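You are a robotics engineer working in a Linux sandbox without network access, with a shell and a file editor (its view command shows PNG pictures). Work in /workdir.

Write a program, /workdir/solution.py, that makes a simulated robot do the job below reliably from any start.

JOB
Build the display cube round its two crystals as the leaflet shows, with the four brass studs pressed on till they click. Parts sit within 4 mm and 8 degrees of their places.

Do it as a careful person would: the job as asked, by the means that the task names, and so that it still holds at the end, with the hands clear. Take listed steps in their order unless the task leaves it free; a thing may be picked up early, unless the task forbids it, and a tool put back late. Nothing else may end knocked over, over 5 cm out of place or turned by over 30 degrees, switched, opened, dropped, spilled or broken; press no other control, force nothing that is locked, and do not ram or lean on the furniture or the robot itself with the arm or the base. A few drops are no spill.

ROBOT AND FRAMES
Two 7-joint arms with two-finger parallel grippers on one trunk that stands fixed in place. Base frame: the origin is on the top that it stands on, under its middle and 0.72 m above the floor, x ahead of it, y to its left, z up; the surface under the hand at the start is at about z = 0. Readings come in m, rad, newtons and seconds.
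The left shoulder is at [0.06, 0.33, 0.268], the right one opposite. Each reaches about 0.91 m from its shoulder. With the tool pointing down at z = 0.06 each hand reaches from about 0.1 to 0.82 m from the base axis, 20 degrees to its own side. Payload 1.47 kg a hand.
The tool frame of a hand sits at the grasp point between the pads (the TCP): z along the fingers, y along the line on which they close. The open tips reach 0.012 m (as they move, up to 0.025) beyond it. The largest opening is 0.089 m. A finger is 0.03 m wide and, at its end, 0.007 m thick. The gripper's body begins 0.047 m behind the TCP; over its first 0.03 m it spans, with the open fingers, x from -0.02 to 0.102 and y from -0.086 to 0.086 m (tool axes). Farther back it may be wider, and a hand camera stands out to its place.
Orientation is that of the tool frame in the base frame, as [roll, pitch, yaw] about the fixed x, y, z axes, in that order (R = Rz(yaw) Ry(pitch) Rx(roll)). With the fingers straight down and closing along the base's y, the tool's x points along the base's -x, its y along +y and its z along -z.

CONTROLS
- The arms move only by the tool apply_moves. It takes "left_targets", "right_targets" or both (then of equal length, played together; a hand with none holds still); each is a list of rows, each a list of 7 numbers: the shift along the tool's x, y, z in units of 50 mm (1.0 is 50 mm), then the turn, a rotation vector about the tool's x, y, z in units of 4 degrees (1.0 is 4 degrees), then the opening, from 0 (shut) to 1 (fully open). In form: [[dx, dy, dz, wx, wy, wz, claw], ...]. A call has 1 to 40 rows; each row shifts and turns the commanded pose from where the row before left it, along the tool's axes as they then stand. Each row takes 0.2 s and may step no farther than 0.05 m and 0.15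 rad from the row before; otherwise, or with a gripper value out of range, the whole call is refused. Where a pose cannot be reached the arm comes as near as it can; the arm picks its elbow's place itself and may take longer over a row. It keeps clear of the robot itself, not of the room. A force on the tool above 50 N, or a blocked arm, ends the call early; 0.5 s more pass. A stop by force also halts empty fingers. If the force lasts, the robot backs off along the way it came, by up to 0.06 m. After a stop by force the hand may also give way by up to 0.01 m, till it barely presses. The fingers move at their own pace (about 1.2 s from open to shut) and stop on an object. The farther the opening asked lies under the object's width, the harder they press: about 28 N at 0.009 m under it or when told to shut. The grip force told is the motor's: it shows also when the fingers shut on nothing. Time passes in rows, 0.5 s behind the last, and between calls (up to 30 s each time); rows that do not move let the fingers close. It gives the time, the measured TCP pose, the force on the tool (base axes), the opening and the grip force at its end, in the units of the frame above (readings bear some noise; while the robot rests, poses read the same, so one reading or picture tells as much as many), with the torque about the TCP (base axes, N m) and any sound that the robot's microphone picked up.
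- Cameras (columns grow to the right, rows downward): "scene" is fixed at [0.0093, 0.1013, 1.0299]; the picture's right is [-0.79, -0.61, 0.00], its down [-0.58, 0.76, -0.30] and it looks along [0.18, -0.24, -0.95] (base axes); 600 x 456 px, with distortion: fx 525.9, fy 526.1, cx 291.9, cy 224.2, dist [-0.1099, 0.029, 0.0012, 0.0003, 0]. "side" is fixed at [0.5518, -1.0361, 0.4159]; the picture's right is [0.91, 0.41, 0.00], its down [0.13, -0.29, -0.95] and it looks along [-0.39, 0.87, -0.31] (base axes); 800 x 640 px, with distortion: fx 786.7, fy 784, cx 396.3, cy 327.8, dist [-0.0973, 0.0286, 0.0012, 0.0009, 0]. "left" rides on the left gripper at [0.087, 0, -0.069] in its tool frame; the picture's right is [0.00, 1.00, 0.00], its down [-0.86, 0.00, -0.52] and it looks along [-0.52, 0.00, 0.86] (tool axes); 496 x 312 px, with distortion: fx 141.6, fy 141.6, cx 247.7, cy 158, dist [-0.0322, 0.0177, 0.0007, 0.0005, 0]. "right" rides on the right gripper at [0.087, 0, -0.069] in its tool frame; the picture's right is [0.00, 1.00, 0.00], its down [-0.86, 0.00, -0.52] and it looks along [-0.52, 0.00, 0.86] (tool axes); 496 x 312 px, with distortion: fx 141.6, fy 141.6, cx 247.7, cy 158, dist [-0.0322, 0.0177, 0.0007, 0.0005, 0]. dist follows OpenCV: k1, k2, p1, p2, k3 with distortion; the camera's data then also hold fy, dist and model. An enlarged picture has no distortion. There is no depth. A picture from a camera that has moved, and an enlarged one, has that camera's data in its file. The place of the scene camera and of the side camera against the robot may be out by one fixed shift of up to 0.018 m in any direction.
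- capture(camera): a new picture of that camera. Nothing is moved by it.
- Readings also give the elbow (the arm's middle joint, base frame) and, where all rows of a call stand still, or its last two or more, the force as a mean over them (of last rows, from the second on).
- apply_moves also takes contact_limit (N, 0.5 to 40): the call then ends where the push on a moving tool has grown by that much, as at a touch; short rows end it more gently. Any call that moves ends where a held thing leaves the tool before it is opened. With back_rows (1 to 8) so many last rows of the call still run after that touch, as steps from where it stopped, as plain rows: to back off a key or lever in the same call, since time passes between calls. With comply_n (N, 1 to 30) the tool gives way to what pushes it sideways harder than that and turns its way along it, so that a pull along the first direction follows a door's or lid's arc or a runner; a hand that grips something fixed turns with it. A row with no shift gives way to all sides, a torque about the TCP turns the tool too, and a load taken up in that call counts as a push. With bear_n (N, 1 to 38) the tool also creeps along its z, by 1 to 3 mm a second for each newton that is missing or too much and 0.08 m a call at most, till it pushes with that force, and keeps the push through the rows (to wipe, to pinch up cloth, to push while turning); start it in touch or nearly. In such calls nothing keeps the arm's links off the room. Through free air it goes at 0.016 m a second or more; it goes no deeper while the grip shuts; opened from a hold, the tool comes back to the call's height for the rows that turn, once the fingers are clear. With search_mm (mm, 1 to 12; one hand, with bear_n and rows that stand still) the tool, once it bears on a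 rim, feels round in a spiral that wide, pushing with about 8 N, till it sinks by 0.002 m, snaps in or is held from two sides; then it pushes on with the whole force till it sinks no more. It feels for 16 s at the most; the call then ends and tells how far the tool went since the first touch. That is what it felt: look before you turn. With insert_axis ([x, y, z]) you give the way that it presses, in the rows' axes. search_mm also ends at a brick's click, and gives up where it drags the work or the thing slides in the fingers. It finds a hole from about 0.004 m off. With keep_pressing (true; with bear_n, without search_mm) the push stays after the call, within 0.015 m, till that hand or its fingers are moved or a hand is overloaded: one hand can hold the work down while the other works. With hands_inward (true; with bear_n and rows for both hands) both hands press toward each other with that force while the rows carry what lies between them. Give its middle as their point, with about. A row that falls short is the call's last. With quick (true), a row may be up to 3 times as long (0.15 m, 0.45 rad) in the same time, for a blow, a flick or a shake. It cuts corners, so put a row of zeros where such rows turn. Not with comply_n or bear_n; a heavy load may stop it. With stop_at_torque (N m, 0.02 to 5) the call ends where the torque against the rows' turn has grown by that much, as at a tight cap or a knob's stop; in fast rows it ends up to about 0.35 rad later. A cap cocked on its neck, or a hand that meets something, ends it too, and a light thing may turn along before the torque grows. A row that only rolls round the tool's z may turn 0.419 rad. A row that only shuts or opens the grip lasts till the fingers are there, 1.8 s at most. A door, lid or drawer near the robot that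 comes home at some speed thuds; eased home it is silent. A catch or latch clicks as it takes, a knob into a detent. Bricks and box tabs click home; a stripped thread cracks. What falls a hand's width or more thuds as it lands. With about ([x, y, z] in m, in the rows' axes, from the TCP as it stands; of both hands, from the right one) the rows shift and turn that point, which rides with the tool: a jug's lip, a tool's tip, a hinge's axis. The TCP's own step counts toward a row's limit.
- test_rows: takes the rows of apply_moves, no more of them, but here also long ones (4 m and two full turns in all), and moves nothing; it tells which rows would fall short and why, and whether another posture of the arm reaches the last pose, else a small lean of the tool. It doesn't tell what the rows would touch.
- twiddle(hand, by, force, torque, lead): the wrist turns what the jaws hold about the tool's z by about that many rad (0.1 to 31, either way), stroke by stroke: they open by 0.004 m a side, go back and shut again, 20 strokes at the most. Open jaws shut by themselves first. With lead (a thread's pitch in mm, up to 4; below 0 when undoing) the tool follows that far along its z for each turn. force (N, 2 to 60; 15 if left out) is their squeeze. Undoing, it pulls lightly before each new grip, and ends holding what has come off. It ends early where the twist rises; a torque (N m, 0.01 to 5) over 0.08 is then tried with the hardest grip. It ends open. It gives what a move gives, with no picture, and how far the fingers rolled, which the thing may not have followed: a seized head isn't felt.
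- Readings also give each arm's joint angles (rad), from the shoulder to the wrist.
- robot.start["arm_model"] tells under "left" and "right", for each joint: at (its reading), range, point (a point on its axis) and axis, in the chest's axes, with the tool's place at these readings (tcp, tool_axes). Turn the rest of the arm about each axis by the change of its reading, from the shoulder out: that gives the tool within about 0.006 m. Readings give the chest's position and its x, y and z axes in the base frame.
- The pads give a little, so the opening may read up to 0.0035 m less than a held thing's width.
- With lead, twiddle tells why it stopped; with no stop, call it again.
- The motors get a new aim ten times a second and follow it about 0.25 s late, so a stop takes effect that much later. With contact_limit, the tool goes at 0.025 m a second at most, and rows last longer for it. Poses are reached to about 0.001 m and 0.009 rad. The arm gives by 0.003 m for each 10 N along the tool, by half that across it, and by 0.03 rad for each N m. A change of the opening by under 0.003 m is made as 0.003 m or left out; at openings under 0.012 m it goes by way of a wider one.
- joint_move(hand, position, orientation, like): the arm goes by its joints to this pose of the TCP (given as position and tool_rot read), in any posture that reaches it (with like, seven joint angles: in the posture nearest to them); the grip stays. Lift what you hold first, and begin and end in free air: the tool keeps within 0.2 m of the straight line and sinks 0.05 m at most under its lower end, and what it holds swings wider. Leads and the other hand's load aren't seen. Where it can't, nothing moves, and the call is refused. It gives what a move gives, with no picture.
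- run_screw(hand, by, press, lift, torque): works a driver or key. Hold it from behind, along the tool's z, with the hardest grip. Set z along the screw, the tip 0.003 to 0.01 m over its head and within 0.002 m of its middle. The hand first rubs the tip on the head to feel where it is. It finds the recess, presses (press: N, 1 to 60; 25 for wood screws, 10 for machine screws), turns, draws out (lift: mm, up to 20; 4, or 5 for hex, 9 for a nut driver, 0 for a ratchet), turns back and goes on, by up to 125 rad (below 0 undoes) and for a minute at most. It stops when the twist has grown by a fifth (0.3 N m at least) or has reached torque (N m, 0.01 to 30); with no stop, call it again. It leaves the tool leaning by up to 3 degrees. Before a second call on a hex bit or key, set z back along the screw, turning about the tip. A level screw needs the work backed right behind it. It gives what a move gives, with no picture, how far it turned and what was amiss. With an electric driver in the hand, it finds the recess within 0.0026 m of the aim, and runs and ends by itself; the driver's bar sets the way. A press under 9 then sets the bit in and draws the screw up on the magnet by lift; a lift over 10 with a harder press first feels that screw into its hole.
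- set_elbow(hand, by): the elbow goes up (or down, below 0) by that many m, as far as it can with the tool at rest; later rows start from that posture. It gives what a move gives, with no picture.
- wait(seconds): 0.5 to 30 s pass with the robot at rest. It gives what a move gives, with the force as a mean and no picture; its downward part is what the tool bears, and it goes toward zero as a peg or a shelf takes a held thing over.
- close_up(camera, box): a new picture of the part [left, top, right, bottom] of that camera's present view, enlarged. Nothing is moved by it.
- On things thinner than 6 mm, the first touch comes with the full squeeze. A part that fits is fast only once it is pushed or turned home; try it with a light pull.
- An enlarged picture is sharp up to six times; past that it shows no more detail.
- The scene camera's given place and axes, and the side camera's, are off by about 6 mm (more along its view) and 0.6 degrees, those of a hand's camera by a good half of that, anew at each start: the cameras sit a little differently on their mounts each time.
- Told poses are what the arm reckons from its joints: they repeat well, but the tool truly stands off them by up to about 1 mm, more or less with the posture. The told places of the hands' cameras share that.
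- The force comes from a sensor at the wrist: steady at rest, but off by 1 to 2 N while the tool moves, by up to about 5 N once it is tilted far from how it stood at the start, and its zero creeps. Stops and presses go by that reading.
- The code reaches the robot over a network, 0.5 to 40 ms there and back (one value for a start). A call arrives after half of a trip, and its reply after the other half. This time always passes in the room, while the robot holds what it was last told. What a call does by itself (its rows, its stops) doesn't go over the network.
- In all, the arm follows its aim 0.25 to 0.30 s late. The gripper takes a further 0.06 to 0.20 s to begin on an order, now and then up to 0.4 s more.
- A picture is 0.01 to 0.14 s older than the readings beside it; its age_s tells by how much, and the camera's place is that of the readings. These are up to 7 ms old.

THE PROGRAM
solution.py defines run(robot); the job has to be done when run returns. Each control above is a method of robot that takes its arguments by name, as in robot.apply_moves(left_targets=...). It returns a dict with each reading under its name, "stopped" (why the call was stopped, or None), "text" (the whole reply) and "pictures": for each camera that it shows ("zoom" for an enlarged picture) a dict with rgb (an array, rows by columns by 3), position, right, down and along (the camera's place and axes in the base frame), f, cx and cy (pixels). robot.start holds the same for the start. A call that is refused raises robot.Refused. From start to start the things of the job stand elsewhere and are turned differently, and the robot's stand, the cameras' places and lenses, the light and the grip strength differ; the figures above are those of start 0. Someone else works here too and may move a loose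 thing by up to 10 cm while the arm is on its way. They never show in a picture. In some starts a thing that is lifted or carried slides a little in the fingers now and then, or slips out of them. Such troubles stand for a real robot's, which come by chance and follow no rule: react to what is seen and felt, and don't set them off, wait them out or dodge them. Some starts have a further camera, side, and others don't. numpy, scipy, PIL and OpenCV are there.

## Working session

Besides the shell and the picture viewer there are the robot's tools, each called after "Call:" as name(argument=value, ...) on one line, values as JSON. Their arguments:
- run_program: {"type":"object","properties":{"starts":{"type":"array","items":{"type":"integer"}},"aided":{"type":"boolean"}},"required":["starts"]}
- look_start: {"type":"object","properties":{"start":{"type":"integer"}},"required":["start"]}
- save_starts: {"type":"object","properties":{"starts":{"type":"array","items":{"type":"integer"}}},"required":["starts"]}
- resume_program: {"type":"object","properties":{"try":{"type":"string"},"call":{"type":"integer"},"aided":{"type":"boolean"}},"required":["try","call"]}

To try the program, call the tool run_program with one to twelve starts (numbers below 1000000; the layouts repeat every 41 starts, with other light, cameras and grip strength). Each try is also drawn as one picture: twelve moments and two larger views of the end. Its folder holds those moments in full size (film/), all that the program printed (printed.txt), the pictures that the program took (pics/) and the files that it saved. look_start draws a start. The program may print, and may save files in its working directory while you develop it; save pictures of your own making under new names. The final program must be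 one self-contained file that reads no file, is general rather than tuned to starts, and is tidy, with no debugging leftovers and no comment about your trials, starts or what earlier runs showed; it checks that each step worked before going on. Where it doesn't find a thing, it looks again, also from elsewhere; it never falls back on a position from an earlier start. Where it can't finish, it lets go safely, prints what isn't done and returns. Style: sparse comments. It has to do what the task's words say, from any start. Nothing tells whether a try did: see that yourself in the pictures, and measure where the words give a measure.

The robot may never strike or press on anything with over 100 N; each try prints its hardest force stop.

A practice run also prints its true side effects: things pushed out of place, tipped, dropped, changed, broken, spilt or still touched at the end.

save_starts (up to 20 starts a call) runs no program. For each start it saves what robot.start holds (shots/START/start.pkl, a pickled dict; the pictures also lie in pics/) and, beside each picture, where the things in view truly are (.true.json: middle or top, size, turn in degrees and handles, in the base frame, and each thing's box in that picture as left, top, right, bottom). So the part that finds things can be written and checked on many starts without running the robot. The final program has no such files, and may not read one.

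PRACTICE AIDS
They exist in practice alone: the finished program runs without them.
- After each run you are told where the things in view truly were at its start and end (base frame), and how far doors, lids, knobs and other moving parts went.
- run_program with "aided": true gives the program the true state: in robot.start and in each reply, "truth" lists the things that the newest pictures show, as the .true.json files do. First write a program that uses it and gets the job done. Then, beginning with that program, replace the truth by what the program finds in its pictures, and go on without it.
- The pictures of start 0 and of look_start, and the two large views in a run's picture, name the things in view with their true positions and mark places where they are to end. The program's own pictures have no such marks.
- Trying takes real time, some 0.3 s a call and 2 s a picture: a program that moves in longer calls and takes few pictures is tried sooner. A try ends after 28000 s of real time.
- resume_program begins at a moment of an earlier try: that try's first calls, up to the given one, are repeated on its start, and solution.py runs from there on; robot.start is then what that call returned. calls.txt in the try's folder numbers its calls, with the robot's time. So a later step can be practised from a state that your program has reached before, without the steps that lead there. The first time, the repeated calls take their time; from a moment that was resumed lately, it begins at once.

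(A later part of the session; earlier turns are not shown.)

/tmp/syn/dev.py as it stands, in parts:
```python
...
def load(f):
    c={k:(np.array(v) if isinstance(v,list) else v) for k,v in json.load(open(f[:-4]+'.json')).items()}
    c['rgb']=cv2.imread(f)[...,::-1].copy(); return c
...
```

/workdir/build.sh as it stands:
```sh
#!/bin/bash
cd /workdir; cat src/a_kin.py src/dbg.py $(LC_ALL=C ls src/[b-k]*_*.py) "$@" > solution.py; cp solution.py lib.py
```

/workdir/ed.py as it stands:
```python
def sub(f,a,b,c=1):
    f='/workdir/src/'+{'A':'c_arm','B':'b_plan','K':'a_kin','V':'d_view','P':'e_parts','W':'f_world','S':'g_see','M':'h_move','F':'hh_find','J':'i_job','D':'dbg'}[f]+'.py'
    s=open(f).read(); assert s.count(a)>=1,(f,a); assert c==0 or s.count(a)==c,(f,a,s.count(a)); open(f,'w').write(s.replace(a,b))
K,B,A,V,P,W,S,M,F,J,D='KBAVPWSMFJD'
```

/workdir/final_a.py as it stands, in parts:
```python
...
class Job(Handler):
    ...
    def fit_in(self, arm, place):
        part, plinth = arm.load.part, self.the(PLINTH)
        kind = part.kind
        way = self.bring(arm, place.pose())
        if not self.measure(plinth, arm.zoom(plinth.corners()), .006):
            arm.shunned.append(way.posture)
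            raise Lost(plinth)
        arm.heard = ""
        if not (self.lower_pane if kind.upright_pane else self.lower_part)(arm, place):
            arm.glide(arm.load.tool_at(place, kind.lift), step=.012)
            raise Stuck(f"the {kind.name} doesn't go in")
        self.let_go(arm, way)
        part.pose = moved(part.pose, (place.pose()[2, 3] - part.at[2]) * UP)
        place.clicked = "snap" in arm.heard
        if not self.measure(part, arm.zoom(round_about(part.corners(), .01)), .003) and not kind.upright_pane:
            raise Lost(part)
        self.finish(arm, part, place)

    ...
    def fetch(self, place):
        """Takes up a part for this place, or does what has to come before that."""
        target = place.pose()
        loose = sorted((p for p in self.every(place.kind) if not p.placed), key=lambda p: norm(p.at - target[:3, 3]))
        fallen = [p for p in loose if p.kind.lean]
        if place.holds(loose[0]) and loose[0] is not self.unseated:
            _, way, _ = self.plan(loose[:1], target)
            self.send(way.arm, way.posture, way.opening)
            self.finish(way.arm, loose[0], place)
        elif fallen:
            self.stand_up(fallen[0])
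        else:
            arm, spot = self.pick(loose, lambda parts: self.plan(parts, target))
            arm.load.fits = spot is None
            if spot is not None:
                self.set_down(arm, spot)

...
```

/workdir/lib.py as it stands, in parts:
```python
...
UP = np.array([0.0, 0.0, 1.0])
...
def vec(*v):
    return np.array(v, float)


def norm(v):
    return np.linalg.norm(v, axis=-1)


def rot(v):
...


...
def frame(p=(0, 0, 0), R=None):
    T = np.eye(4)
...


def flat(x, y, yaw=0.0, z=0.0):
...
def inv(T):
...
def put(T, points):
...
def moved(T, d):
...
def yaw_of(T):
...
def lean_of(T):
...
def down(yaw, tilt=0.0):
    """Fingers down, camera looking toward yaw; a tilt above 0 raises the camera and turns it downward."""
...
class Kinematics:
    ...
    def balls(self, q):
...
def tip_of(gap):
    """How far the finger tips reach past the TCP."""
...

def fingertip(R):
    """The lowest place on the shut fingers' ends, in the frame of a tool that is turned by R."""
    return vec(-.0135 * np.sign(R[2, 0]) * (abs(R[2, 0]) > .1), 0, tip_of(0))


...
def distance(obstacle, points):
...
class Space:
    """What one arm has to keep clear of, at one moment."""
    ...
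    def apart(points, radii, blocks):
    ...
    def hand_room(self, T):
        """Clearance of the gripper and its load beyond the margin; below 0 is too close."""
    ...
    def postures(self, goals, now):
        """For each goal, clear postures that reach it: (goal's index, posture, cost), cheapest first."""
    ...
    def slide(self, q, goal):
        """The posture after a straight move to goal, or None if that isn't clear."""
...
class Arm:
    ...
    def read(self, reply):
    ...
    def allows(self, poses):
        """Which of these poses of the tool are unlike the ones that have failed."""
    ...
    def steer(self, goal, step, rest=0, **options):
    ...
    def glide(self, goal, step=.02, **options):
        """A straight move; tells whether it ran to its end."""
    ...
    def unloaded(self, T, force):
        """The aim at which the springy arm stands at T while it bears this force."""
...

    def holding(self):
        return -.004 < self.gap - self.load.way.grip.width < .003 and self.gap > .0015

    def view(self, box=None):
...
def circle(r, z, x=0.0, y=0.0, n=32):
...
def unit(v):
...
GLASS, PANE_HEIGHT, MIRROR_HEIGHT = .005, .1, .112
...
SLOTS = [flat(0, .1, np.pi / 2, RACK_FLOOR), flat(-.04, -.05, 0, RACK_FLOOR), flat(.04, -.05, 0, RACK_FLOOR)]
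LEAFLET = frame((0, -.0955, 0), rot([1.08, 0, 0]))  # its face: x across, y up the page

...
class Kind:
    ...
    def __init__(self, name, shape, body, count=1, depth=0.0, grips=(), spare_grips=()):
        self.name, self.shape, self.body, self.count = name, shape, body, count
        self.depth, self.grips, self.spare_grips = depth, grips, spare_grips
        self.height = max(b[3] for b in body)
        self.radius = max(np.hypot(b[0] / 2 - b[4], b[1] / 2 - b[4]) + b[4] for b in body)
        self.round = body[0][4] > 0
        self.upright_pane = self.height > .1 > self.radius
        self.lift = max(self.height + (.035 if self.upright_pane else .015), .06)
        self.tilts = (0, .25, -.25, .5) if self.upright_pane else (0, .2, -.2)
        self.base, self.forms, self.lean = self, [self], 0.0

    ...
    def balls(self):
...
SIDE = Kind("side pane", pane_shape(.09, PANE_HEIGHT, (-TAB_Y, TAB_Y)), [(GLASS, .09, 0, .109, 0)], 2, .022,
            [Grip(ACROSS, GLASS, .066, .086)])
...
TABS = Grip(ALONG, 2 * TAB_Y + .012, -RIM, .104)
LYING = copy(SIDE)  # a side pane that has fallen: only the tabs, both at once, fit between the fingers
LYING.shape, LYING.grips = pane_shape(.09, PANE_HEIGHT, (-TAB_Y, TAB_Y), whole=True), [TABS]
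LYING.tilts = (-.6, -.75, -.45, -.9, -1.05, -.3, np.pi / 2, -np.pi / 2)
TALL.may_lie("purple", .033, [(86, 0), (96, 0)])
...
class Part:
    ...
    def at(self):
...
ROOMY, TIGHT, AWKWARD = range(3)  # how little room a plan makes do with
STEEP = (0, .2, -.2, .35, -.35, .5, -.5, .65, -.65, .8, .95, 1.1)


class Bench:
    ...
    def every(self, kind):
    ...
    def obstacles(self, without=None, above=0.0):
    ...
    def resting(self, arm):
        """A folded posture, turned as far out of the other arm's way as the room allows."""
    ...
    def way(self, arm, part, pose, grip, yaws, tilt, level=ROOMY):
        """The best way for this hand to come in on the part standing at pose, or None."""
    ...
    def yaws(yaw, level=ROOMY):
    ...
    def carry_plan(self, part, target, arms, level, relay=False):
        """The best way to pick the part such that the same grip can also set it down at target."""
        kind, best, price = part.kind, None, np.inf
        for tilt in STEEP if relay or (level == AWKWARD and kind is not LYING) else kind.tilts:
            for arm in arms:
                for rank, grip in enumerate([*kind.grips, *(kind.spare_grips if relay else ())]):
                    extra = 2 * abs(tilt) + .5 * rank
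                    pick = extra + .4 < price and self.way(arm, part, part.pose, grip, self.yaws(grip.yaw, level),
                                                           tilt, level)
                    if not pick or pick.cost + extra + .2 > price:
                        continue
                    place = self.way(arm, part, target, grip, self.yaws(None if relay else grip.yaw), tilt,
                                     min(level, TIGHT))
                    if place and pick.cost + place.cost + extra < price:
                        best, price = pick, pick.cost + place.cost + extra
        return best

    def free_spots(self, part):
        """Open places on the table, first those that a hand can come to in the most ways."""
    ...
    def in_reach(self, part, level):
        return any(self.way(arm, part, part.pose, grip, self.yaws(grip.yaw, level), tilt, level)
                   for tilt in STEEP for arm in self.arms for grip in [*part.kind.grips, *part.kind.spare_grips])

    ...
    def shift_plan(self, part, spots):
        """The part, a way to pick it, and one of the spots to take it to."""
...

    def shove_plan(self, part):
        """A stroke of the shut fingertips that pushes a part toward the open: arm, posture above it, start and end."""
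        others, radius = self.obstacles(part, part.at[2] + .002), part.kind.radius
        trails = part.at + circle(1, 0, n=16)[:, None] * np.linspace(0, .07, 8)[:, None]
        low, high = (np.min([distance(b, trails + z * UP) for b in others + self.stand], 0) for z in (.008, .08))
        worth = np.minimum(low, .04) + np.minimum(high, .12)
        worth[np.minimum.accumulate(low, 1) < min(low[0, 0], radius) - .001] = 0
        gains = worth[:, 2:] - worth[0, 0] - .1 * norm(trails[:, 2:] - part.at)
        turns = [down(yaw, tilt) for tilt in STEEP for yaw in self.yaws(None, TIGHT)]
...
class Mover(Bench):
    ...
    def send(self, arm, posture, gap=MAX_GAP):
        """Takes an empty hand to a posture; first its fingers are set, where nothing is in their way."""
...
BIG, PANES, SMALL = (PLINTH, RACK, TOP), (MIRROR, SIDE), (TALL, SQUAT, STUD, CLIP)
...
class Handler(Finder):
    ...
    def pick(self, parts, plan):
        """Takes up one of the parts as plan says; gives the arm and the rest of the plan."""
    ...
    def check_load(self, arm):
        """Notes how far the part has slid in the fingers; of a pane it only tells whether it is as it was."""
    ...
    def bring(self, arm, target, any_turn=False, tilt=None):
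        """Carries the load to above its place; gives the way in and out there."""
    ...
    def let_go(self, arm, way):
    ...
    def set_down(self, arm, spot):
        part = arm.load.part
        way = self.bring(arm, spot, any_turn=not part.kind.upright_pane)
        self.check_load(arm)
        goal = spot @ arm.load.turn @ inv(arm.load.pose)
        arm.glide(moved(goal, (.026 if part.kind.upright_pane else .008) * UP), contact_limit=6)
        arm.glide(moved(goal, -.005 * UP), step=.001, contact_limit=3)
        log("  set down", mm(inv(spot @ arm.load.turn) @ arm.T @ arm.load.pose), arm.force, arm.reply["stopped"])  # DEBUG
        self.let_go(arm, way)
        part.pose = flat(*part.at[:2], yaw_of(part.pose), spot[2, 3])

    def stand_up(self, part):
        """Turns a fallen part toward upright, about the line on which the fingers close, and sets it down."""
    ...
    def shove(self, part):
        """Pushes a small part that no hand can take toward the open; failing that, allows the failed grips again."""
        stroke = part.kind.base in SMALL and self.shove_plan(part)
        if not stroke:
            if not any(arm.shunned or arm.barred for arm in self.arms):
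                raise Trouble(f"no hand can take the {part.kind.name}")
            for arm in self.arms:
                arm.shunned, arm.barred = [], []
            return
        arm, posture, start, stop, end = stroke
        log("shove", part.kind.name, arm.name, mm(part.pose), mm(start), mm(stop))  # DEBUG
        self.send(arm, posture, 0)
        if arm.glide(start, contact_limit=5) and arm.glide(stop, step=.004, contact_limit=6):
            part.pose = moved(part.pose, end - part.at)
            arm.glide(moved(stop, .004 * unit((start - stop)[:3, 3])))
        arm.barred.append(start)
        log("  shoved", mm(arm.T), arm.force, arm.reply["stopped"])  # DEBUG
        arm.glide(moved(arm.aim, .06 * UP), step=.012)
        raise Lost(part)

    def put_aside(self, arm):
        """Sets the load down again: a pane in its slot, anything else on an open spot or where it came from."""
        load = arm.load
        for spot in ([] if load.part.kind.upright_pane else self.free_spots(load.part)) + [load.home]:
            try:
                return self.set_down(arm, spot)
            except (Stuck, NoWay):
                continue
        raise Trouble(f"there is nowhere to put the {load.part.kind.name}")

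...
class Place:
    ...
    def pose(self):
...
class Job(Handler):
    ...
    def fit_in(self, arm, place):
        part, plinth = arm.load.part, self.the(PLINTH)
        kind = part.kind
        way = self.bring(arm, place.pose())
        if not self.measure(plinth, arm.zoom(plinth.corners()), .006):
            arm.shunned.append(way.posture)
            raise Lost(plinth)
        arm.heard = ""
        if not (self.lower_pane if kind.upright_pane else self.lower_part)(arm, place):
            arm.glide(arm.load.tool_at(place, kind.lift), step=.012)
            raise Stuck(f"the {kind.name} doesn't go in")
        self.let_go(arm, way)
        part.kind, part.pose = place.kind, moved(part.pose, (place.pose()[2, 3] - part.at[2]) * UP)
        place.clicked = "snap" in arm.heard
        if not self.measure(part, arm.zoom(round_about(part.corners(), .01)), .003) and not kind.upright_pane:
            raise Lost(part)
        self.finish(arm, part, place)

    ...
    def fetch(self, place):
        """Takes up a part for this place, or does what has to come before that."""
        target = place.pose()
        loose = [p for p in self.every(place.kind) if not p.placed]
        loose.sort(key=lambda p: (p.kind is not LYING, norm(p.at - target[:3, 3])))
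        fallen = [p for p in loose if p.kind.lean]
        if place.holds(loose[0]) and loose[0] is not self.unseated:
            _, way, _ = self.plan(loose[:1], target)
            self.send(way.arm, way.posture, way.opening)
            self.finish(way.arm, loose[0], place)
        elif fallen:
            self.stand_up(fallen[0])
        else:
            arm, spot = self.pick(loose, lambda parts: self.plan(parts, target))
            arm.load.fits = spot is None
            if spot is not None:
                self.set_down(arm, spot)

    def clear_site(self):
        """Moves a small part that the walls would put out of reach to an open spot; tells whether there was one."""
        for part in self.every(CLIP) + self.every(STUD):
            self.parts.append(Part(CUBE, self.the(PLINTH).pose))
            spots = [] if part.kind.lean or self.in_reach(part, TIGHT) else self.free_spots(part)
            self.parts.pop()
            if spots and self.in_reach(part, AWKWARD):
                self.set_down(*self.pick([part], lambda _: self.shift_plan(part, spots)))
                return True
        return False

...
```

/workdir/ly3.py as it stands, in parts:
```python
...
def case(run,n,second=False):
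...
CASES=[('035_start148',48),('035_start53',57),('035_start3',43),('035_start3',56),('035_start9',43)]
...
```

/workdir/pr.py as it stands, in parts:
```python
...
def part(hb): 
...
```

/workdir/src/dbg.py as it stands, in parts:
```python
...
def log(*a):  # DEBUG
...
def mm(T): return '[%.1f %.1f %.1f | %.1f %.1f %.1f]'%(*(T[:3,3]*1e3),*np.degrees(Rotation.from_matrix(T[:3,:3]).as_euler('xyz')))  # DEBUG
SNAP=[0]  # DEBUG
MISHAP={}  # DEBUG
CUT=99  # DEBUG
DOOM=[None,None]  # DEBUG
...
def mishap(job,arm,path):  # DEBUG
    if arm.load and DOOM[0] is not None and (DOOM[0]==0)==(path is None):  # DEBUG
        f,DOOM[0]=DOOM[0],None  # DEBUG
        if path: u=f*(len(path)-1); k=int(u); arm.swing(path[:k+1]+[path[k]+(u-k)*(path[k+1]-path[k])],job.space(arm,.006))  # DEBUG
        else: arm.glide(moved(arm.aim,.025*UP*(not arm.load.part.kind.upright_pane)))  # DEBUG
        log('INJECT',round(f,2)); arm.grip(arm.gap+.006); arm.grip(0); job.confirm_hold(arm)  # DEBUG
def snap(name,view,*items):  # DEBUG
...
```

```bash
cd /workdir && python3 - <<'E'
from ed import *
sub(W,"for tilt in STEEP if relay or (level == AWKWARD and kind is not LYING) else kind.tilts:","for tilt in STEEP if (relay or level == AWKWARD) and kind is not LYING else kind.tilts:")
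sub(P,"LYING.tilts = (-.6, -.75, -.45, -.9, -1.05, -.3, np.pi / 2, -np.pi / 2)","LYING.tilts = (-.75, -.6, -.9, -.45, -1.05, -1.2, 1.2, -1.4, 1.4, -1.57, 1.57)")
E
cat src/a_kin.py src/dbg.py $(LC_ALL=C ls src/[b-k]*_*.py) > lib.py; cat > ly5.py <<'E'
from ly3 import *
lib.log=lambda *a:0
for run,n in CASES:
    b,p,T=case(run,n,run=='035_start3' and n==56); print(run,mm(p.pose)); t0=time.time()
    spots=b.free_spots(p); print('  spots',[s[:2,3].round(2) for s in spots])
    for tilt in LYING.tilts:
        o=[]
        for a in b.arms:
            o.append('%s pick %s place %s'%(a.name[0],''.join('x' if b.way(a,p,p.pose,TABS,[0,np.pi],tilt,l) else '.' for l in (0,1)),''.join('x' if b.way(a,p,s,TABS,b.yaws(None),tilt,0) else '.' for s in spots)))
        print('  %.2f'%tilt,*o)
    print(time.time()-t0)
E
OMP_NUM_THREADS=1 python3 ly5.py
```

```text
035_start148 [274.8 166.3 17.8 | 74.2 85.4 -109.4]
  spots [array([ 0.28, -0.09]), array([ 0.34, -0.07]), array([ 0.34, -0.43]), array([0.04, 0.17]), array([ 0.28, -0.43]), array([ 0.14, -0.21])]
  -0.75 l pick .. place xxxxxx r pick .. place xxxxxx
  -0.60 l pick .. place xxxxxx r pick .. place xxxxxx
  -0.90 l pick .. place xxxxxx r pick .. place xxxxxx
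  -0.45 l pick .. place xxxxxx r pick .. place xxxxxx
  -1.05 l pick .. place x.xxxx r pick .. place xxxxxx
  -1.20 l pick .. place ..xxx. r pick .. place xxxxxx
  1.20 l pick .. place ..xxx. r pick .. place xxxxxx
  -1.40 l pick .. place ..xxx. r pick .. place xxxxxx
  1.40 l pick .. place ..xxx. r pick .. place xxxxxx
  -1.57 l pick .. place ...... r pick .. place ......
  1.57 l pick .. place ...... r pick .. place ......
7.2511255741119385
035_start53 [319.0 -21.3 40.9 | -135.5 69.0 -148.0]
  spots [array([ 0.38, -0.36]), array([ 0.38, -0.46]), array([ 0.34, -0.42]), array([ 0.3 , -0.38]), array([ 0.3 , -0.46]), array([ 0.26, -0.42])]
  -0.75 l pick .. place xxxxxx r pick .. place xxxxxx
  -0.60 l pick .. place xxxxxx r pick .. place xxxxxx
  -0.90 l pick .. place xxxxxx r pick .. place xxxxxx
  -0.45 l pick .. place x.xxxx r pick .. place xxxxxx
  -1.05 l pick .. place xxxxxx r pick .. place xxxxxx
  -1.20 l pick .. place xxxxxx r pick .. place xxxxxx
  1.20 l pick .. place xxxxxx r pick .. place xxxxxx
  -1.40 l pick .. place xx..xx r pick .. place xxxxxx
  1.40 l pick .. place .x..xx r pick .. place xxxxxx
  -1.57 l pick .. place ...... r pick .. place ...xxx
  1.57 l pick .. place ...... r pick .. place ...xxx
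6.177700042724609
035_start3 [144.1 313.0 13.7 | 91.2 78.5 48.7]
  spots [array([ 0.3, -0.2]), array([ 0.28, -0.26]), array([ 0.24, -0.22]), array([0.44, 0.62]), array([0.2 , 0.16]), array([0.14, 0.14])]
  -0.75 l pick .x place xxxxxx r pick .x place xxx.xx
  -0.60 l pick .. place xxxxxx r pick .. place xxx.xx
  -0.90 l pick .. place xxxxxx r pick .. place xxx.xx
  -0.45 l pick .. place xxxxxx r pick .. place xxx.xx
  -1.05 l pick .. place xxxxxx r pick .. place xxx.xx
  -1.20 l pick .. place xxxxxx r pick .. place xxx.xx
  1.20 l pick .. place xxxxxx r pick xx place xxx.xx
  -1.40 l pick .. place xxxxxx r pick .. place xxx.xx
  1.40 l pick .. place xxxxxx r pick .. place xxx.xx
  -1.57 l pick .. place ..x.x. r pick .. place ..x..x
  1.57 l pick .. place .xx.x. r pick .. place .xx..x
6.808567523956299
035_start3 [202.1 242.1 15.1 | -82.4 76.3 -31.4]
  spots [array([ 0.3, -0.2]), array([ 0.28, -0.26]), array([ 0.24, -0.22]), array([0.44, 0.62]), array([0.2 , 0.16]), array([0.14, 0.14])]
  -0.75 l pick .. place xxxxxx r pick .. place xxx.xx
  -0.60 l pick .. place xxxxxx r pick .. place xxx.xx
  -0.90 l pick .. place xxxxxx r pick .. place xxx.xx
  -0.45 l pick .. place xxxxxx r pick .. place xxx.xx
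  -1.05 l pick .. place xxxxxx r pick .. place xxx.xx
  -1.20 l pick .. place xxxxxx r pick .. place xxx.xx
  1.20 l pick .. place xxxxxx r pick .. place xxx.xx
  -1.40 l pick .. place xxxxxx r pick .. place xxx.xx
  1.40 l pick .. place xxxxxx r pick .. place xxx.xx
  -1.57 l pick .. place ..x... r pick .. place ..x..x
  1.57 l pick .. place .xx.x. r pick .. place .xx..x
5.896900415420532
035_start9 [239.7 141.6 3.5 | 0.1 73.2 82.6]
  spots [array([ 0.43, -0.3 ]), array([ 0.25, -0.18]), array([0.41, 0.08]), array([ 0.44, -0.48]), array([ 0.09, -0.16]), array([ 0.15, -0.2 ])]
  -0.75 l pick .. place xxxxxx r pick .. place xxxxxx
  -0.60 l pick .. place xxx.xx r pick .. place xxxxxx
  -0.90 l pick .. place xxxxxx r pick .. place xxxxxx
  -0.45 l pick .. place xxx.xx r pick .. place xxxxxx
  -1.05 l pick .. place xxxxxx r pick xx place xxxxxx
  -1.20 l pick .. place xxxxxx r pick .. place xxxxxx
  1.20 l pick .. place xxxxxx r pick .. place xxxxxx
  -1.40 l pick .. place x.xxxx r pick .x place xxxxxx
  1.40 l pick .. place x.xxxx r pick .. place xxxxxx
  -1.57 l pick .. place ..x... r pick xx place .....x
  1.57 l pick .. place ..x... r pick xx place .....x
7.1495890617370605
```

```bash
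cd /workdir && python3 mos.py 4 400 runs/035_start*/s*examine_lying.jpg; ls runs/035_start*/s*examine_lying.jpg
```

```text
runs/035_start148/s048_examine_lying.jpg
runs/035_start148/s049_examine_lying.jpg
runs/035_start3/s043_examine_lying.jpg
runs/035_start3/s044_examine_lying.jpg
runs/035_start3/s056_examine_lying.jpg
runs/035_start3/s057_examine_lying.jpg
runs/035_start53/s057_examine_lying.jpg
runs/035_start53/s058_examine_lying.jpg
runs/035_start9/s043_examine_lying.jpg
runs/035_start9/s044_examine_lying.jpg
```

View /tmp/m.png

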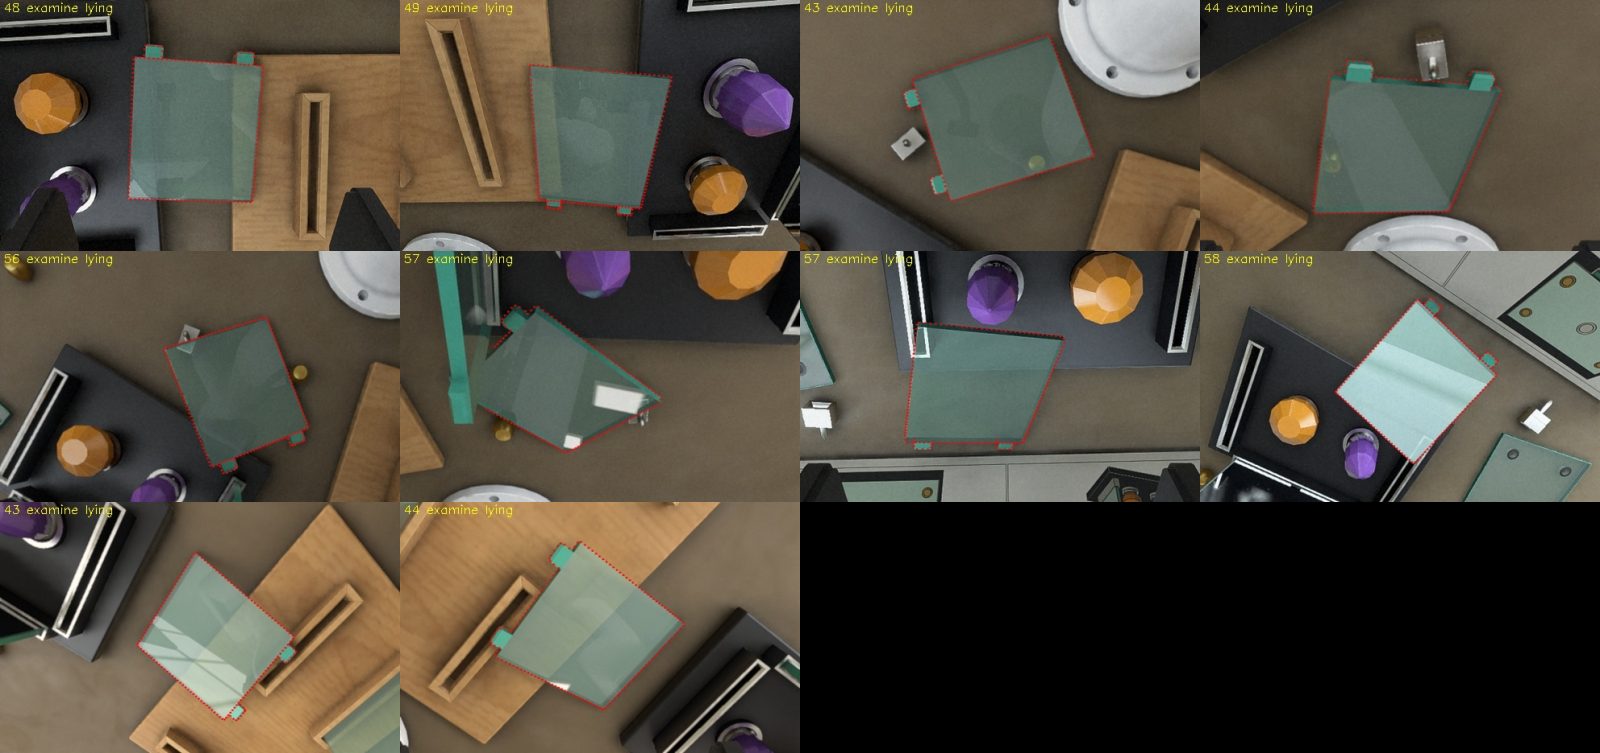

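```bash
cd /workdir && python3 - <<'E'
from ed import *
sub(J,"part.kind, part.pose = place.kind, moved(part.pose, (place.pose()[2, 3] - part.at[2]) * UP)","part.pose = moved(part.pose, (place.pose()[2, 3] - part.at[2]) * UP)")
sub(J,'''        loose = [p for p in self.every(place.kind) if not p.placed]
        loose.sort(key=lambda p: (p.kind is not LYING, norm(p.at - target[:3, 3])))
        fallen = [p for p in loose if p.kind.lean]
''','''        loose = sorted((p for p in self.every(place.kind) if not p.placed), key=lambda p: norm(p.at - target[:3, 3]))
        fallen = [p for p in loose if p.kind is not place.kind]
''')
sub(J,'''        elif fallen:
            self.stand_up(fallen[0])
''','''        elif fallen and place.kind is SIDE:
            self.move_out(fallen[0], self.free_spots(fallen[0]))
        elif fallen:
            self.stand_up(fallen[0])
''')
sub(J,"                self.set_down(*self.pick([part], lambda _: self.shift_plan(part, spots)))\n","                self.move_out(part, spots)\n")
sub(J,'''        way = self.bring(arm, spot, any_turn=not part.kind.upright_pane)
        self.check_load(arm)
        goal = spot @ arm.load.turn @ inv(arm.load.pose)
        arm.glide(moved(goal, (.026 if part.kind.upright_pane else .008) * UP), contact_limit=6)
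        arm.glide(moved(goal, -.005 * UP), step=.001, contact_limit=3)
        log("  set down", mm(inv(spot @ arm.load.turn) @ arm.T @ arm.load.pose), arm.force, arm.reply["stopped"])  # DEBUG
        self.let_go(arm, way)
        part.pose = flat(*part.at[:2], yaw_of(part.pose), spot[2, 3])
''','''        way = self.bring(arm, spot, any_turn=part.kind not in PANES)
        for height in [.026] * part.kind.upright_pane + [.008] * (part.kind not in PANES):
            self.check_load(arm)
            goal = spot @ arm.load.turn @ inv(arm.load.pose)
            arm.glide(moved(goal, height * UP), contact_limit=6)
        arm.glide(moved(goal, -.005 * UP), step=.001, contact_limit=3)
        log("  set down", mm(inv(spot @ arm.load.turn) @ arm.T @ arm.load.pose), arm.force, arm.reply["stopped"])  # DEBUG
        self.let_go(arm, way)
        part.kind, part.pose = part.kind.base, flat(*part.at[:2], yaw_of(part.pose), spot[2, 3])

    def move_out(self, part, spots):
        self.set_down(*self.pick([part], lambda _: self.shift_plan(part, spots)))
''')
sub(J,"for spot in ([] if load.part.kind.upright_pane else self.free_spots(load.part)) + [load.home]:","for spot in ([] if load.part.kind in PANES else self.free_spots(load.part)) + [load.home]:")
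sub(J,'''        """Pushes a small part that no hand can take toward the open; failing that, allows the failed grips again."""
        stroke = part.kind.base in SMALL and self.shove_plan(part)
''','''        """Slides a part that no hand can take toward the open; failing that, allows the failed grips again."""
        stroke = self.drag_plan(part) if part.kind is LYING else part.kind.base in SMALL and self.shove_plan(part)
''')
sub(J,'''        self.send(arm, posture, 0)
        if arm.glide(start, contact_limit=5) and arm.glide(stop, step=.004, contact_limit=6):
            part.pose = moved(part.pose, end - part.at)
            arm.glide(moved(stop, .004 * unit((start - stop)[:3, 3])))
''','''        self.send(arm, posture, DRAG_GAP * (part.kind is LYING))
        if part.kind is LYING:
            arm.glide(start, contact_limit=3)
            arm.wipe(stop @ inv(start) @ arm.aim, 6)
            part.pose = end
        elif arm.glide(start, contact_limit=5) and arm.glide(stop, step=.004, contact_limit=6):
            part.pose = end
            arm.glide(moved(stop, .004 * unit((start - stop)[:3, 3])))
''')
sub(A,'''    def holding(self):''','''    def wipe(self, goal, force):
        """Presses along the fingers, and goes on pressing on the way to goal."""
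        self.steer(goal, .003, bear_n=force)
        self.aim = self.unloaded(self.T, self.force)

    def holding(self):''')
s=open('src/f_world.py').read()
i=s.index('    def shove_plan(self, part):')
s=s[:i]+'''    def stroke_way(self, strokes, demerits, gap, things, pushed=()):
        """Picks among strokes of the finger tips (steps by ways): the arm, its posture above, the start and the end."""
        for arm in self.arms:
            before, during = (Space(arm, blocks, gap, margin=.0015, other=self.resting(arm.other))
                              for blocks in ([*things, *pushed], things))
            room = np.min([before.hand_room(strokes[0]), *map(during.hand_room, strokes)], 0)
            free = np.flatnonzero((room > 0) & arm.allows(strokes[0]))
            free = free[np.argsort(demerits[free])[:30]]
            for i, q, _ in sorted(before.postures(strokes[0, free], arm.q), key=lambda f: f[2] + .05 * f[0])[:10]:
                start, stop = strokes[[0, -1], free[i]]
                above, there = before.slide(q, moved(start, .06 * UP)), during.slide(q, stop)
                if above is not None and there is not None and during.slide(there, moved(stop, .06 * UP)) is not None:
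                    return arm, above, start, stop
        return None

    def shove_plan(self, part):
        """A stroke of the shut finger tips that pushes a small part toward the open, and the part's pose after it."""
        others, radius = self.obstacles(part, part.at[2] + .002), part.kind.radius
        trails = part.at + circle(1, 0, n=16)[:, None] * np.linspace(0, .07, 8)[:, None]
        low, high = (np.min([distance(b, trails + z * UP) for b in others + self.stand], 0) for z in (.008, .08))
        worth = np.minimum(low, .04) + np.minimum(high, .12)
        worth[np.minimum.accumulate(low, 1) < min(low[0, 0], radius) - .001] = 0
        gains = worth[:, 2:] - worth[0, 0] - .1 * norm(trails[:, 2:] - part.at)
        turns = [down(yaw, tilt) for tilt in STEEP for yaw in self.yaws(None, TIGHT)]
        tools = np.array([frame(.003 * UP - R @ fingertip(R), R) for R in turns])
        for aside, k in product((0, .005, -.005), np.argsort(-gains.max(1))[:np.sum(gains.max(1) > 0)]):
            end = trails[k, 2 + gains[k].argmax()]
            heading = unit(end - part.at)
            points = np.linspace(part.at - (radius + .018) * heading, end - .018 * heading, 6)
            strokes = np.array([frame(p + aside * np.cross(UP, heading)) @ tools for p in points])
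            askew = np.abs(np.sin(2 * np.arcsin((tools[:, :3, 1] @ heading).clip(-1, 1))))
            way = self.stroke_way(strokes, askew + lean_of(-tools.T), 0, others, part.blocks())
            if way:
                return *way, moved(part.pose, end - part.at)
        return None

    def drag_plan(self, part):
        """A stroke that drags a fallen pane by its face to where a hand can take it, and the pane's pose after it."""
        home, others = part.pose, self.obstacles(part)
        middle, normal = frame(put(home, PANE_HEIGHT / 2 * UP)), home[:3, 0] * np.sign(home[2, 0])
        turns = [rot(np.cross(UP, normal)) @ down(yaw, tilt) for tilt in (0, .4, -.4, .8) for yaw in self.yaws(None)]
        tools = middle @ [frame(GLASS / 2 * normal - R @ vec(0, 0, tip_of(DRAG_GAP)), R) for R in turns]
        shifts = np.vstack([np.zeros(3), *[circle(r, 0, n=12) for r in (.02, .04, .07, .1)]])
        moves = sorted(product(shifts, np.radians(range(-120, 121, 30))), key=lambda m: norm(m[0]) + .04 * abs(m[1]))
        for shift, turn in moves[1:]:
            steps = middle @ [flat(*shift[:2] * t, turn * t) for t in np.linspace(0, 1, 8)] @ inv(middle)
            points = np.array([put(T @ home, LYING.balls()[:, :3]) for T in steps])
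            room = Space.apart(points, 0, others + self.stand)
            if room.min() > min(room[0], 0) - .004:
                part.pose = steps[-1] @ home
                way = self.in_reach(part, ROOMY) and self.stroke_way(steps[:, None] @ tools, np.arange(len(tools)),
                                                                     DRAG_GAP, others)
                end, part.pose = part.pose, home
                if way:
                    return *way, end
        return None
'''
open('src/f_world.py','w').write(s)
sub(W,"                   for tilt in STEEP for arm in self.arms for grip in [*part.kind.grips, *part.kind.spare_grips])","                   for tilt in part.kind.all_tilts for arm in self.arms\n                   for grip in [*part.kind.grips, *part.kind.spare_grips])")
sub(W,"for tilt in STEEP if (relay or level == AWKWARD) and kind is not LYING else kind.tilts:","for tilt in kind.all_tilts if relay or level == AWKWARD else kind.tilts:")
sub(W,"STEEP = (0, .2, -.2, .35, -.35, .5, -.5, .65, -.65, .8, .95, 1.1)\n","DRAG_GAP = .045\n")
sub(P,"LEAFLET = frame(","STEEP = (0, .2, -.2, .35, -.35, .5, -.5, .65, -.65, .8, .95, 1.1)  # all the tilts of a hand that are tried\nLEAFLET = frame(")
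sub(P,"        self.tilts = (0, .25, -.25, .5) if self.upright_pane else (0, .2, -.2)\n","        self.tilts, self.all_tilts = (0, .25, -.25, .5) if self.upright_pane else (0, .2, -.2), STEEP\n")
sub(P,"LYING.tilts = (","LYING.all_tilts = (")
sub(D,"if arm.load and DOOM[0] is not None and","if arm.load and arm.load.part.kind is not LYING and DOOM[0] is not None and")
E
cat src/a_kin.py src/dbg.py $(LC_ALL=C ls src/[b-k]*_*.py) > lib.py; cat > ly6.py <<'E'
from ly3 import *
lib.log=lambda *a:0
for run,n in CASES:
    b,p,T=case(run,n,run=='035_start3' and n==56); print(run,mm(p.pose)); t0=time.time()
    r=b.drag_plan(p)
    print('  ',r and (r[0].name,mm(r[2]),mm(r[3]),mm(r[4])),time.time()-t0)
E
OMP_NUM_THREADS=1 python3 ly6.py; grep -E "FAIL|shove|<" o_syn.txt; wc -l o_syn.txt
```

```text
035_start148 [274.8 166.3 17.8 | 74.2 85.4 -109.4]
   ('left', '[230.1 163.6 43.3 | -176.3 -19.9 118.6]', '[270.1 163.6 43.3 | -176.3 -19.9 118.6]', '[314.8 166.3 17.8 | 74.2 85.4 -109.4]') 3.184898614883423
035_start53 [319.0 -21.3 40.9 | -135.5 69.0 -148.0]
   ('left', '[373.5 -28.5 52.3 | -179.3 -20.5 -150.1]', '[370.6 -81.0 52.3 | -179.3 -20.5 119.9]', '[377.9 -26.5 40.9 | -135.5 69.0 122.0]') 2.7019052505493164
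035_start3 [144.1 313.0 13.7 | 91.2 78.5 48.7]
   ('left', '[187.0 262.0 30.8 | 163.6 -48.4 132.1]', '[177.0 279.3 30.8 | 163.6 -48.4 132.1]', '[134.1 330.3 13.7 | 91.2 78.5 48.7]') 0.16777849197387695
035_start3 [202.1 242.1 15.1 | -82.4 76.3 -31.4]
   None 22.931169748306274
035_start9 [239.7 141.6 3.5 | 0.1 73.2 82.6]
   ('left', '[254.2 182.2 41.3 | 162.5 -19.8 -173.6]', '[274.2 182.2 41.3 | 162.5 -19.8 -173.6]', '[259.7 141.6 3.5 | 0.1 73.2 82.6]') 0.7691783905029297
12 [8, 8] <sR0.8> tL sL0.2 mL sR-0.25 sL0.5 cR cR c*pR-0.2 c*R-0.65 tL sR s*L-0.35 s*L-0.5 s*L-0.35 21s
21 [7, 7] <cR0.65> tR-0.2 sL mL sL sR cR-0.2 c*pL-0.2 c*R-0.5 c*R0.8 tR-0.2 sL0.2 sR-0.2 sR-0.2 s*L-0.35 21s
25 o_syn.txt
```

```bash
cd /workdir && python3 - <<'E'
from ed import *
sub(A,'''def fingertip(R):
    """The lowest place on the shut fingers' ends, in the frame of a tool that is turned by R."""
    return vec(-.0135 * np.sign(R[2, 0]) * (abs(R[2, 0]) > .1), 0, tip_of(0))''','''def fingertip(R, gap=0.0):
    """The lowest place on the fingers' ends, in the frame of a tool that is turned by R."""
    return vec(-.0135 * np.sign(R[2, 0]) * (abs(R[2, 0]) > .1), 0, tip_of(gap))''')
sub(A,'''        """Presses along the fingers, and goes on pressing on the way to goal."""
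        self.steer(goal, .003, bear_n=force)''','''        """Presses down, and goes on pressing on the way to goal."""
        self.steer(goal, .003, bear_n=force, insert_axis=(-self.T[2, :3]).tolist())''')
sub(W,'''        middle, normal = frame(put(home, PANE_HEIGHT / 2 * UP)), home[:3, 0] * np.sign(home[2, 0])
        turns = [rot(np.cross(UP, normal)) @ down(yaw, tilt) for tilt in (0, .4, -.4, .8) for yaw in self.yaws(None)]
        tools = middle @ [frame(GLASS / 2 * normal - R @ vec(0, 0, tip_of(DRAG_GAP)), R) for R in turns]
''','''        middle, slope = frame(put(home, PANE_HEIGHT / 2 * UP)), np.cross(UP, home[:3, 0]) * np.sign(home[2, 0])
        turns = [down(yaw, tilt) for tilt in (0, .4, -.4, .8) for yaw in self.yaws(None)]
        tools = middle @ frame(R=rot(slope)) @ [frame(GLASS / 2 * UP - R @ fingertip(R, DRAG_GAP), R) for R in turns]
''')
sub(J,'''            arm.wipe(stop @ inv(start) @ arm.aim, 6)
''','''            snap("drag", arm.view(), (LYING.shape, part.pose))  # DEBUG
            log("  drag from", mm(arm.T), arm.force, arm.reply["stopped"])  # DEBUG
            arm.wipe(stop @ inv(start) @ arm.aim, 6)
            snap("dragged", arm.view(), (LYING.shape, end))  # DEBUG
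''')
sub(D,"MISHAP={}","MISHAP={'side pane':(1,0)}")
sub(D,"CUT=99","CUT=5")
E
./build.sh
```

```text
Traceback (most recent call last):
  File "<stdin>", line 2, in <module>
  File "/workdir/ed.py", line 3, in sub
    s=open(f).read(); assert s.count(a)>=1,(f,a); assert c==0 or s.count(a)==c,(f,a,s.count(a)); open(f,'w').write(s.replace(a,b))
                             ^^^^^^^^^^^^^
AssertionError: ('/workdir/src/c_arm.py', 'def fingertip(R):\n    """The lowest place on the shut fingers\' ends, in the frame of a tool that is turned by R."""\n    return vec(-.0135 * np.sign(R[2, 0]) * (abs(R[2, 0]) > .1), 0, tip_of(0))')
```

Call:
run_program(starts=[148,53,3,9], aided=true)

```text
start 148: the program ran to its end; ended at 1031 s after 714 calls; force stops 0; side effects: none; picture: runs/037_start148/film.png
truly, at the start (base frame, m): cube plinth middle [0.235, 0.073, 0.02], turned -176.0 degrees; tall crystal middle [0.348, -0.088, 0.035], turned -25.0 degrees; squat crystal middle [0.032, 0.206, 0.022], turned -15.0 degrees; mirror pane middle [0.397, 0.295, 0.066], turned -89.0 degrees; side pane middle [0.246, 0.333, 0.065], turned -89.0 degrees; side pane middle [0.248, 0.253, 0.065], turned -89.0 degrees; chrome clip middle [0.079, -0.013, 0.015], turned 32.0 degrees; chrome clip middle [0.217, -0.347, 0.015], turned 70.0 degrees; chrome clip middle [0.081, -0.131, 0.015], turned -129.0 degrees; chrome clip middle [0.17, -0.353, 0.015], turned -52.0 degrees; top pane middle [0.353, -0.266, 0.014], turned -104.0 degrees; brass stud middle [0.178, -0.129, 0.008], turned 58.0 degrees; brass stud middle [0.188, -0.052, 0.008], turned -28.0 degrees; brass stud middle [-0.022, -0.27, 0.008], turned -10.0 degrees; brass stud middle [0.228, -0.189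, 0.008], turned 121.0 degrees; display cube leaflet middle [0.541, 0.033, 0.133], turned -90.0 degrees
truly, at the end (base frame, m): cube plinth middle [0.235, 0.073, 0.02], turned -176.0 degrees; tall crystal middle [0.265, 0.082, 0.053], turned 79.0 degrees; squat crystal middle [0.204, 0.079, 0.04], turned 108.0 degrees; mirror pane middle [0.239, 0.017, 0.074], turned -176.0 degrees; side pane middle [0.157, 0.068, 0.073], turned -176.0 degrees; side pane middle [0.313, 0.077, 0.073], turned -176.0 degrees; chrome clip middle [0.315, 0.045, 0.133], turned -176.0 degrees; chrome clip middle [0.155, 0.1, 0.133], turned 4.0 degrees; chrome clip middle [0.311, 0.109, 0.133], turned 4.0 degrees; chrome clip middle [0.159, 0.036, 0.133], turned -176.0 degrees; top pane middle [0.236, 0.074, 0.148], turned -177.0 degrees; brass stud middle [0.315, 0.045, 0.147], turned 92.0 degrees; brass stud middle [0.311, 0.109, 0.147], turned 6.0 degrees; brass stud middle [0.159, 0.036, 0.147], turned 150.0 degrees; brass stud middle [0.155, 0.1, 0.147], turned 96.0 degrees; short branch middle [0.182, -0.718, 0.037], turned 90.0 degrees
the cube is built

start 53: the program ran to its end; ended at 970 s after 657 calls; force stops 0; side effects: none; picture: runs/037_start53/film.png
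truly, at the start (base frame, m): cube plinth middle [0.285, 0.01, 0.02], turned 91.0 degrees; tall crystal middle [0.212, -0.357, 0.035], turned 63.0 degrees; squat crystal middle [0.16, -0.051, 0.022], turned 53.0 degrees; mirror pane middle [0.356, 0.331, 0.066], turned -90.0 degrees; side pane middle [0.205, 0.37, 0.065], turned -90.0 degrees; side pane middle [0.206, 0.29, 0.065], turned -90.0 degrees; chrome clip middle [0.386, 0.016, 0.015], turned 158.0 degrees; chrome clip middle [0.102, -0.244, 0.015], turned 82.0 degrees; chrome clip middle [0.066, -0.107, 0.015], turned 173.0 degrees; chrome clip middle [0.118, 0.096, 0.015], turned -51.0 degrees; top pane middle [0.288, -0.212, 0.014], turned -169.0 degrees; brass stud middle [0.13, 0.042, 0.008], turned 93.0 degrees; brass stud middle [0.194, 0.179, 0.008], turned -90.0 degrees; brass stud middle [0.173, 0.105, 0.008], turned -127.0 degrees; brass stud middle [0.403, -0.025, 0.008], turned -1.0 degrees; display cube leaflet middle [0.529, -0.011, 0.133], turned -88.0 degrees
truly, at the end (base frame, m): cube plinth middle [0.285, 0.01, 0.02], turned 91.0 degrees; tall crystal middle [0.294, -0.02, 0.053], turned -145.0 degrees; squat crystal middle [0.293, 0.041, 0.04], turned 113.0 degrees; mirror pane middle [0.229, 0.009, 0.074], turned -89.0 degrees; side pane middle [0.284, 0.088, 0.073], turned -89.0 degrees; side pane middle [0.287, -0.068, 0.073], turned -89.0 degrees; chrome clip middle [0.252, 0.088, 0.133], turned -89.0 degrees; chrome clip middle [0.315, 0.089, 0.133], turned 91.0 degrees; chrome clip middle [0.255, -0.069, 0.133], turned -89.0 degrees; chrome clip middle [0.319, -0.067, 0.133], turned -88.0 degrees; top pane middle [0.285, 0.01, 0.148], turned -89.0 degrees; brass stud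 middle [0.255, -0.069, 0.147], turned -145.0 degrees; brass stud middle [0.252, 0.088, 0.147], turned -87.0 degrees; brass stud middle [0.319, -0.067, 0.147], turned -155.0 degrees; brass stud middle [0.315, 0.089, 0.147], turned -13.0 degrees; short branch middle [0.182, -0.718, 0.037], turned 90.0 degrees
the cube is built

start 3: the program ran to its end; ended at 1166 s after 811 calls; force stops 0; side effects: none; picture: runs/037_start3/film.png
truly, at the start (base frame, m): cube plinth middle [0.341, 0.237, 0.02], turned -92.0 degrees; tall crystal middle [0.454, 0.252, 0.035], turned -127.0 degrees; squat crystal middle [0.46, 0.403, 0.022], turned -169.0 degrees; mirror pane middle [0.355, 0.514, 0.066], turned -76.0 degrees; side pane middle [0.2, 0.517, 0.065], turned -76.0 degrees; side pane middle [0.219, 0.439, 0.065], turned -76.0 degrees; chrome clip middle [0.22, 0.236, 0.015], turned -114.0 degrees; chrome clip middle [0.387, -0.211, 0.015], turned -85.0 degrees; chrome clip middle [0.242, 0.024, 0.015], turned 18.0 degrees; chrome clip middle [0.245, -0.108, 0.015], turned 27.0 degrees; top pane middle [0.375, 0.012, 0.014], turned 76.0 degrees; brass stud middle [0.195, 0.317, 0.008], turned -159.0 degrees; brass stud middle [0.217, -0.041, 0.008], turned 168.0 degrees; brass stud middle [0.236, 0.072, 0.008], turned -24.0 degrees; brass stud middle [0.05, 0.059, 0.008], turned 111.0 degrees; pane holder middle [0.258, 0.49, 0.014], turned -76.0 degrees
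truly, at the end (base frame, m): cube plinth middle [0.341, 0.237, 0.02], turned -92.0 degrees; tall crystal middle [0.334, 0.269, 0.053], turned 138.0 degrees; squat crystal middle [0.331, 0.207, 0.04], turned 69.0 degrees; mirror pane middle [0.397, 0.235, 0.074], turned -92.0 degrees; side pane middle [0.338, 0.159, 0.073], turned -92.0 degrees; side pane middle [0.343, 0.315, 0.073], turned -92.0 degrees; chrome clip middle [0.371, 0.158, 0.133], turned -92.0 degrees; chrome clip middle [0.306, 0.16, 0.133], turned -92.0 degrees; chrome clip middle [0.311, 0.316, 0.133], turned 88.0 degrees; chrome clip middle [0.376, 0.313, 0.133], turned 88.0 degrees; top pane middle [0.342, 0.237, 0.148], turned -92.0 degrees; brass stud middle [0.306, 0.16, 0.147], turned 74.0 degrees; brass stud middle [0.376, 0.313, 0.147], turned -135.0 degrees; brass stud middle [0.311, 0.316, 0.147], turned 34.0 degrees; brass stud middle [0.371, 0.158, 0.147], turned 48.0 degrees; short branch middle [0.232, -0.652, 0.037], turned -90.0 degrees
the cube is built

start 9: the program ran to its end; ended at 734 s after 523 calls; force stops 0; side effects: none; picture: runs/037_start9/film.png
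truly, at the start (base frame, m): cube plinth middle [0.238, 0.017, 0.02], turned -95.0 degrees; tall crystal middle [0.308, -0.18, 0.035], turned -137.0 degrees; squat crystal middle [0.44, -0.045, 0.022], turned -58.0 degrees; mirror pane middle [0.364, 0.263, 0.066], turned -102.0 degrees; side pane middle [0.225, 0.332, 0.065], turned -102.0 degrees; side pane middle [0.209, 0.254, 0.065], turned -102.0 degrees; chrome clip middle [0.355, -0.063, 0.015], turned 43.0 degrees; chrome clip middle [0.432, -0.218, 0.015], turned -113.0 degrees; chrome clip middle [0.189, -0.116, 0.015], turned 51.0 degrees; chrome clip middle [0.345, -0.106, 0.015], turned 134.0 degrees; top pane middle [0.312, -0.339, 0.014], turned -68.0 degrees; brass stud middle [0.428, -0.113, 0.008], turned -49.0 degrees; brass stud middle [0.199, -0.376, 0.008], turned -76.0 degrees; brass stud middle [0.353, 0.025, 0.008], turned -156.0 degrees; brass stud middle [0.452, 0.014, 0.008], turned 49.0 degrees; display cube leaflet middle [0.587, -0.013, 0.133], turned -89.0 degrees
truly, at the end (base frame, m): cube plinth middle [0.238, 0.017, 0.02], turned -95.0 degrees; tall crystal middle [0.232, 0.049, 0.053], turned -171.0 degrees; squat crystal middle [0.226, -0.014, 0.04], turned -33.0 degrees; mirror pane middle [0.294, 0.013, 0.074], turned -95.0 degrees; side pane middle [0.231, -0.061, 0.073], turned -95.0 degrees; side pane middle [0.245, 0.095, 0.073], turned -95.0 degrees; chrome clip middle [0.213, 0.098, 0.133], turned 85.0 degrees; chrome clip middle [0.2, -0.058, 0.133], turned -95.0 degrees; chrome clip middle [0.264, -0.064, 0.133], turned -95.0 degrees; chrome clip middle [0.277, 0.092, 0.133], turned 85.0 degrees; top pane middle [0.239, 0.016, 0.148], turned -95.0 degrees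; brass stud middle [0.2, -0.058, 0.147], turned -54.0 degrees; brass stud middle [0.264, -0.064, 0.147], turned -111.0 degrees; brass stud middle [0.213, 0.098, 0.147], turned -163.0 degrees; brass stud middle [0.277, 0.092, 0.147], turned 42.0 degrees; short branch middle [0.232, -0.768, 0.037], turned 90.0 degrees
the cube is built
```

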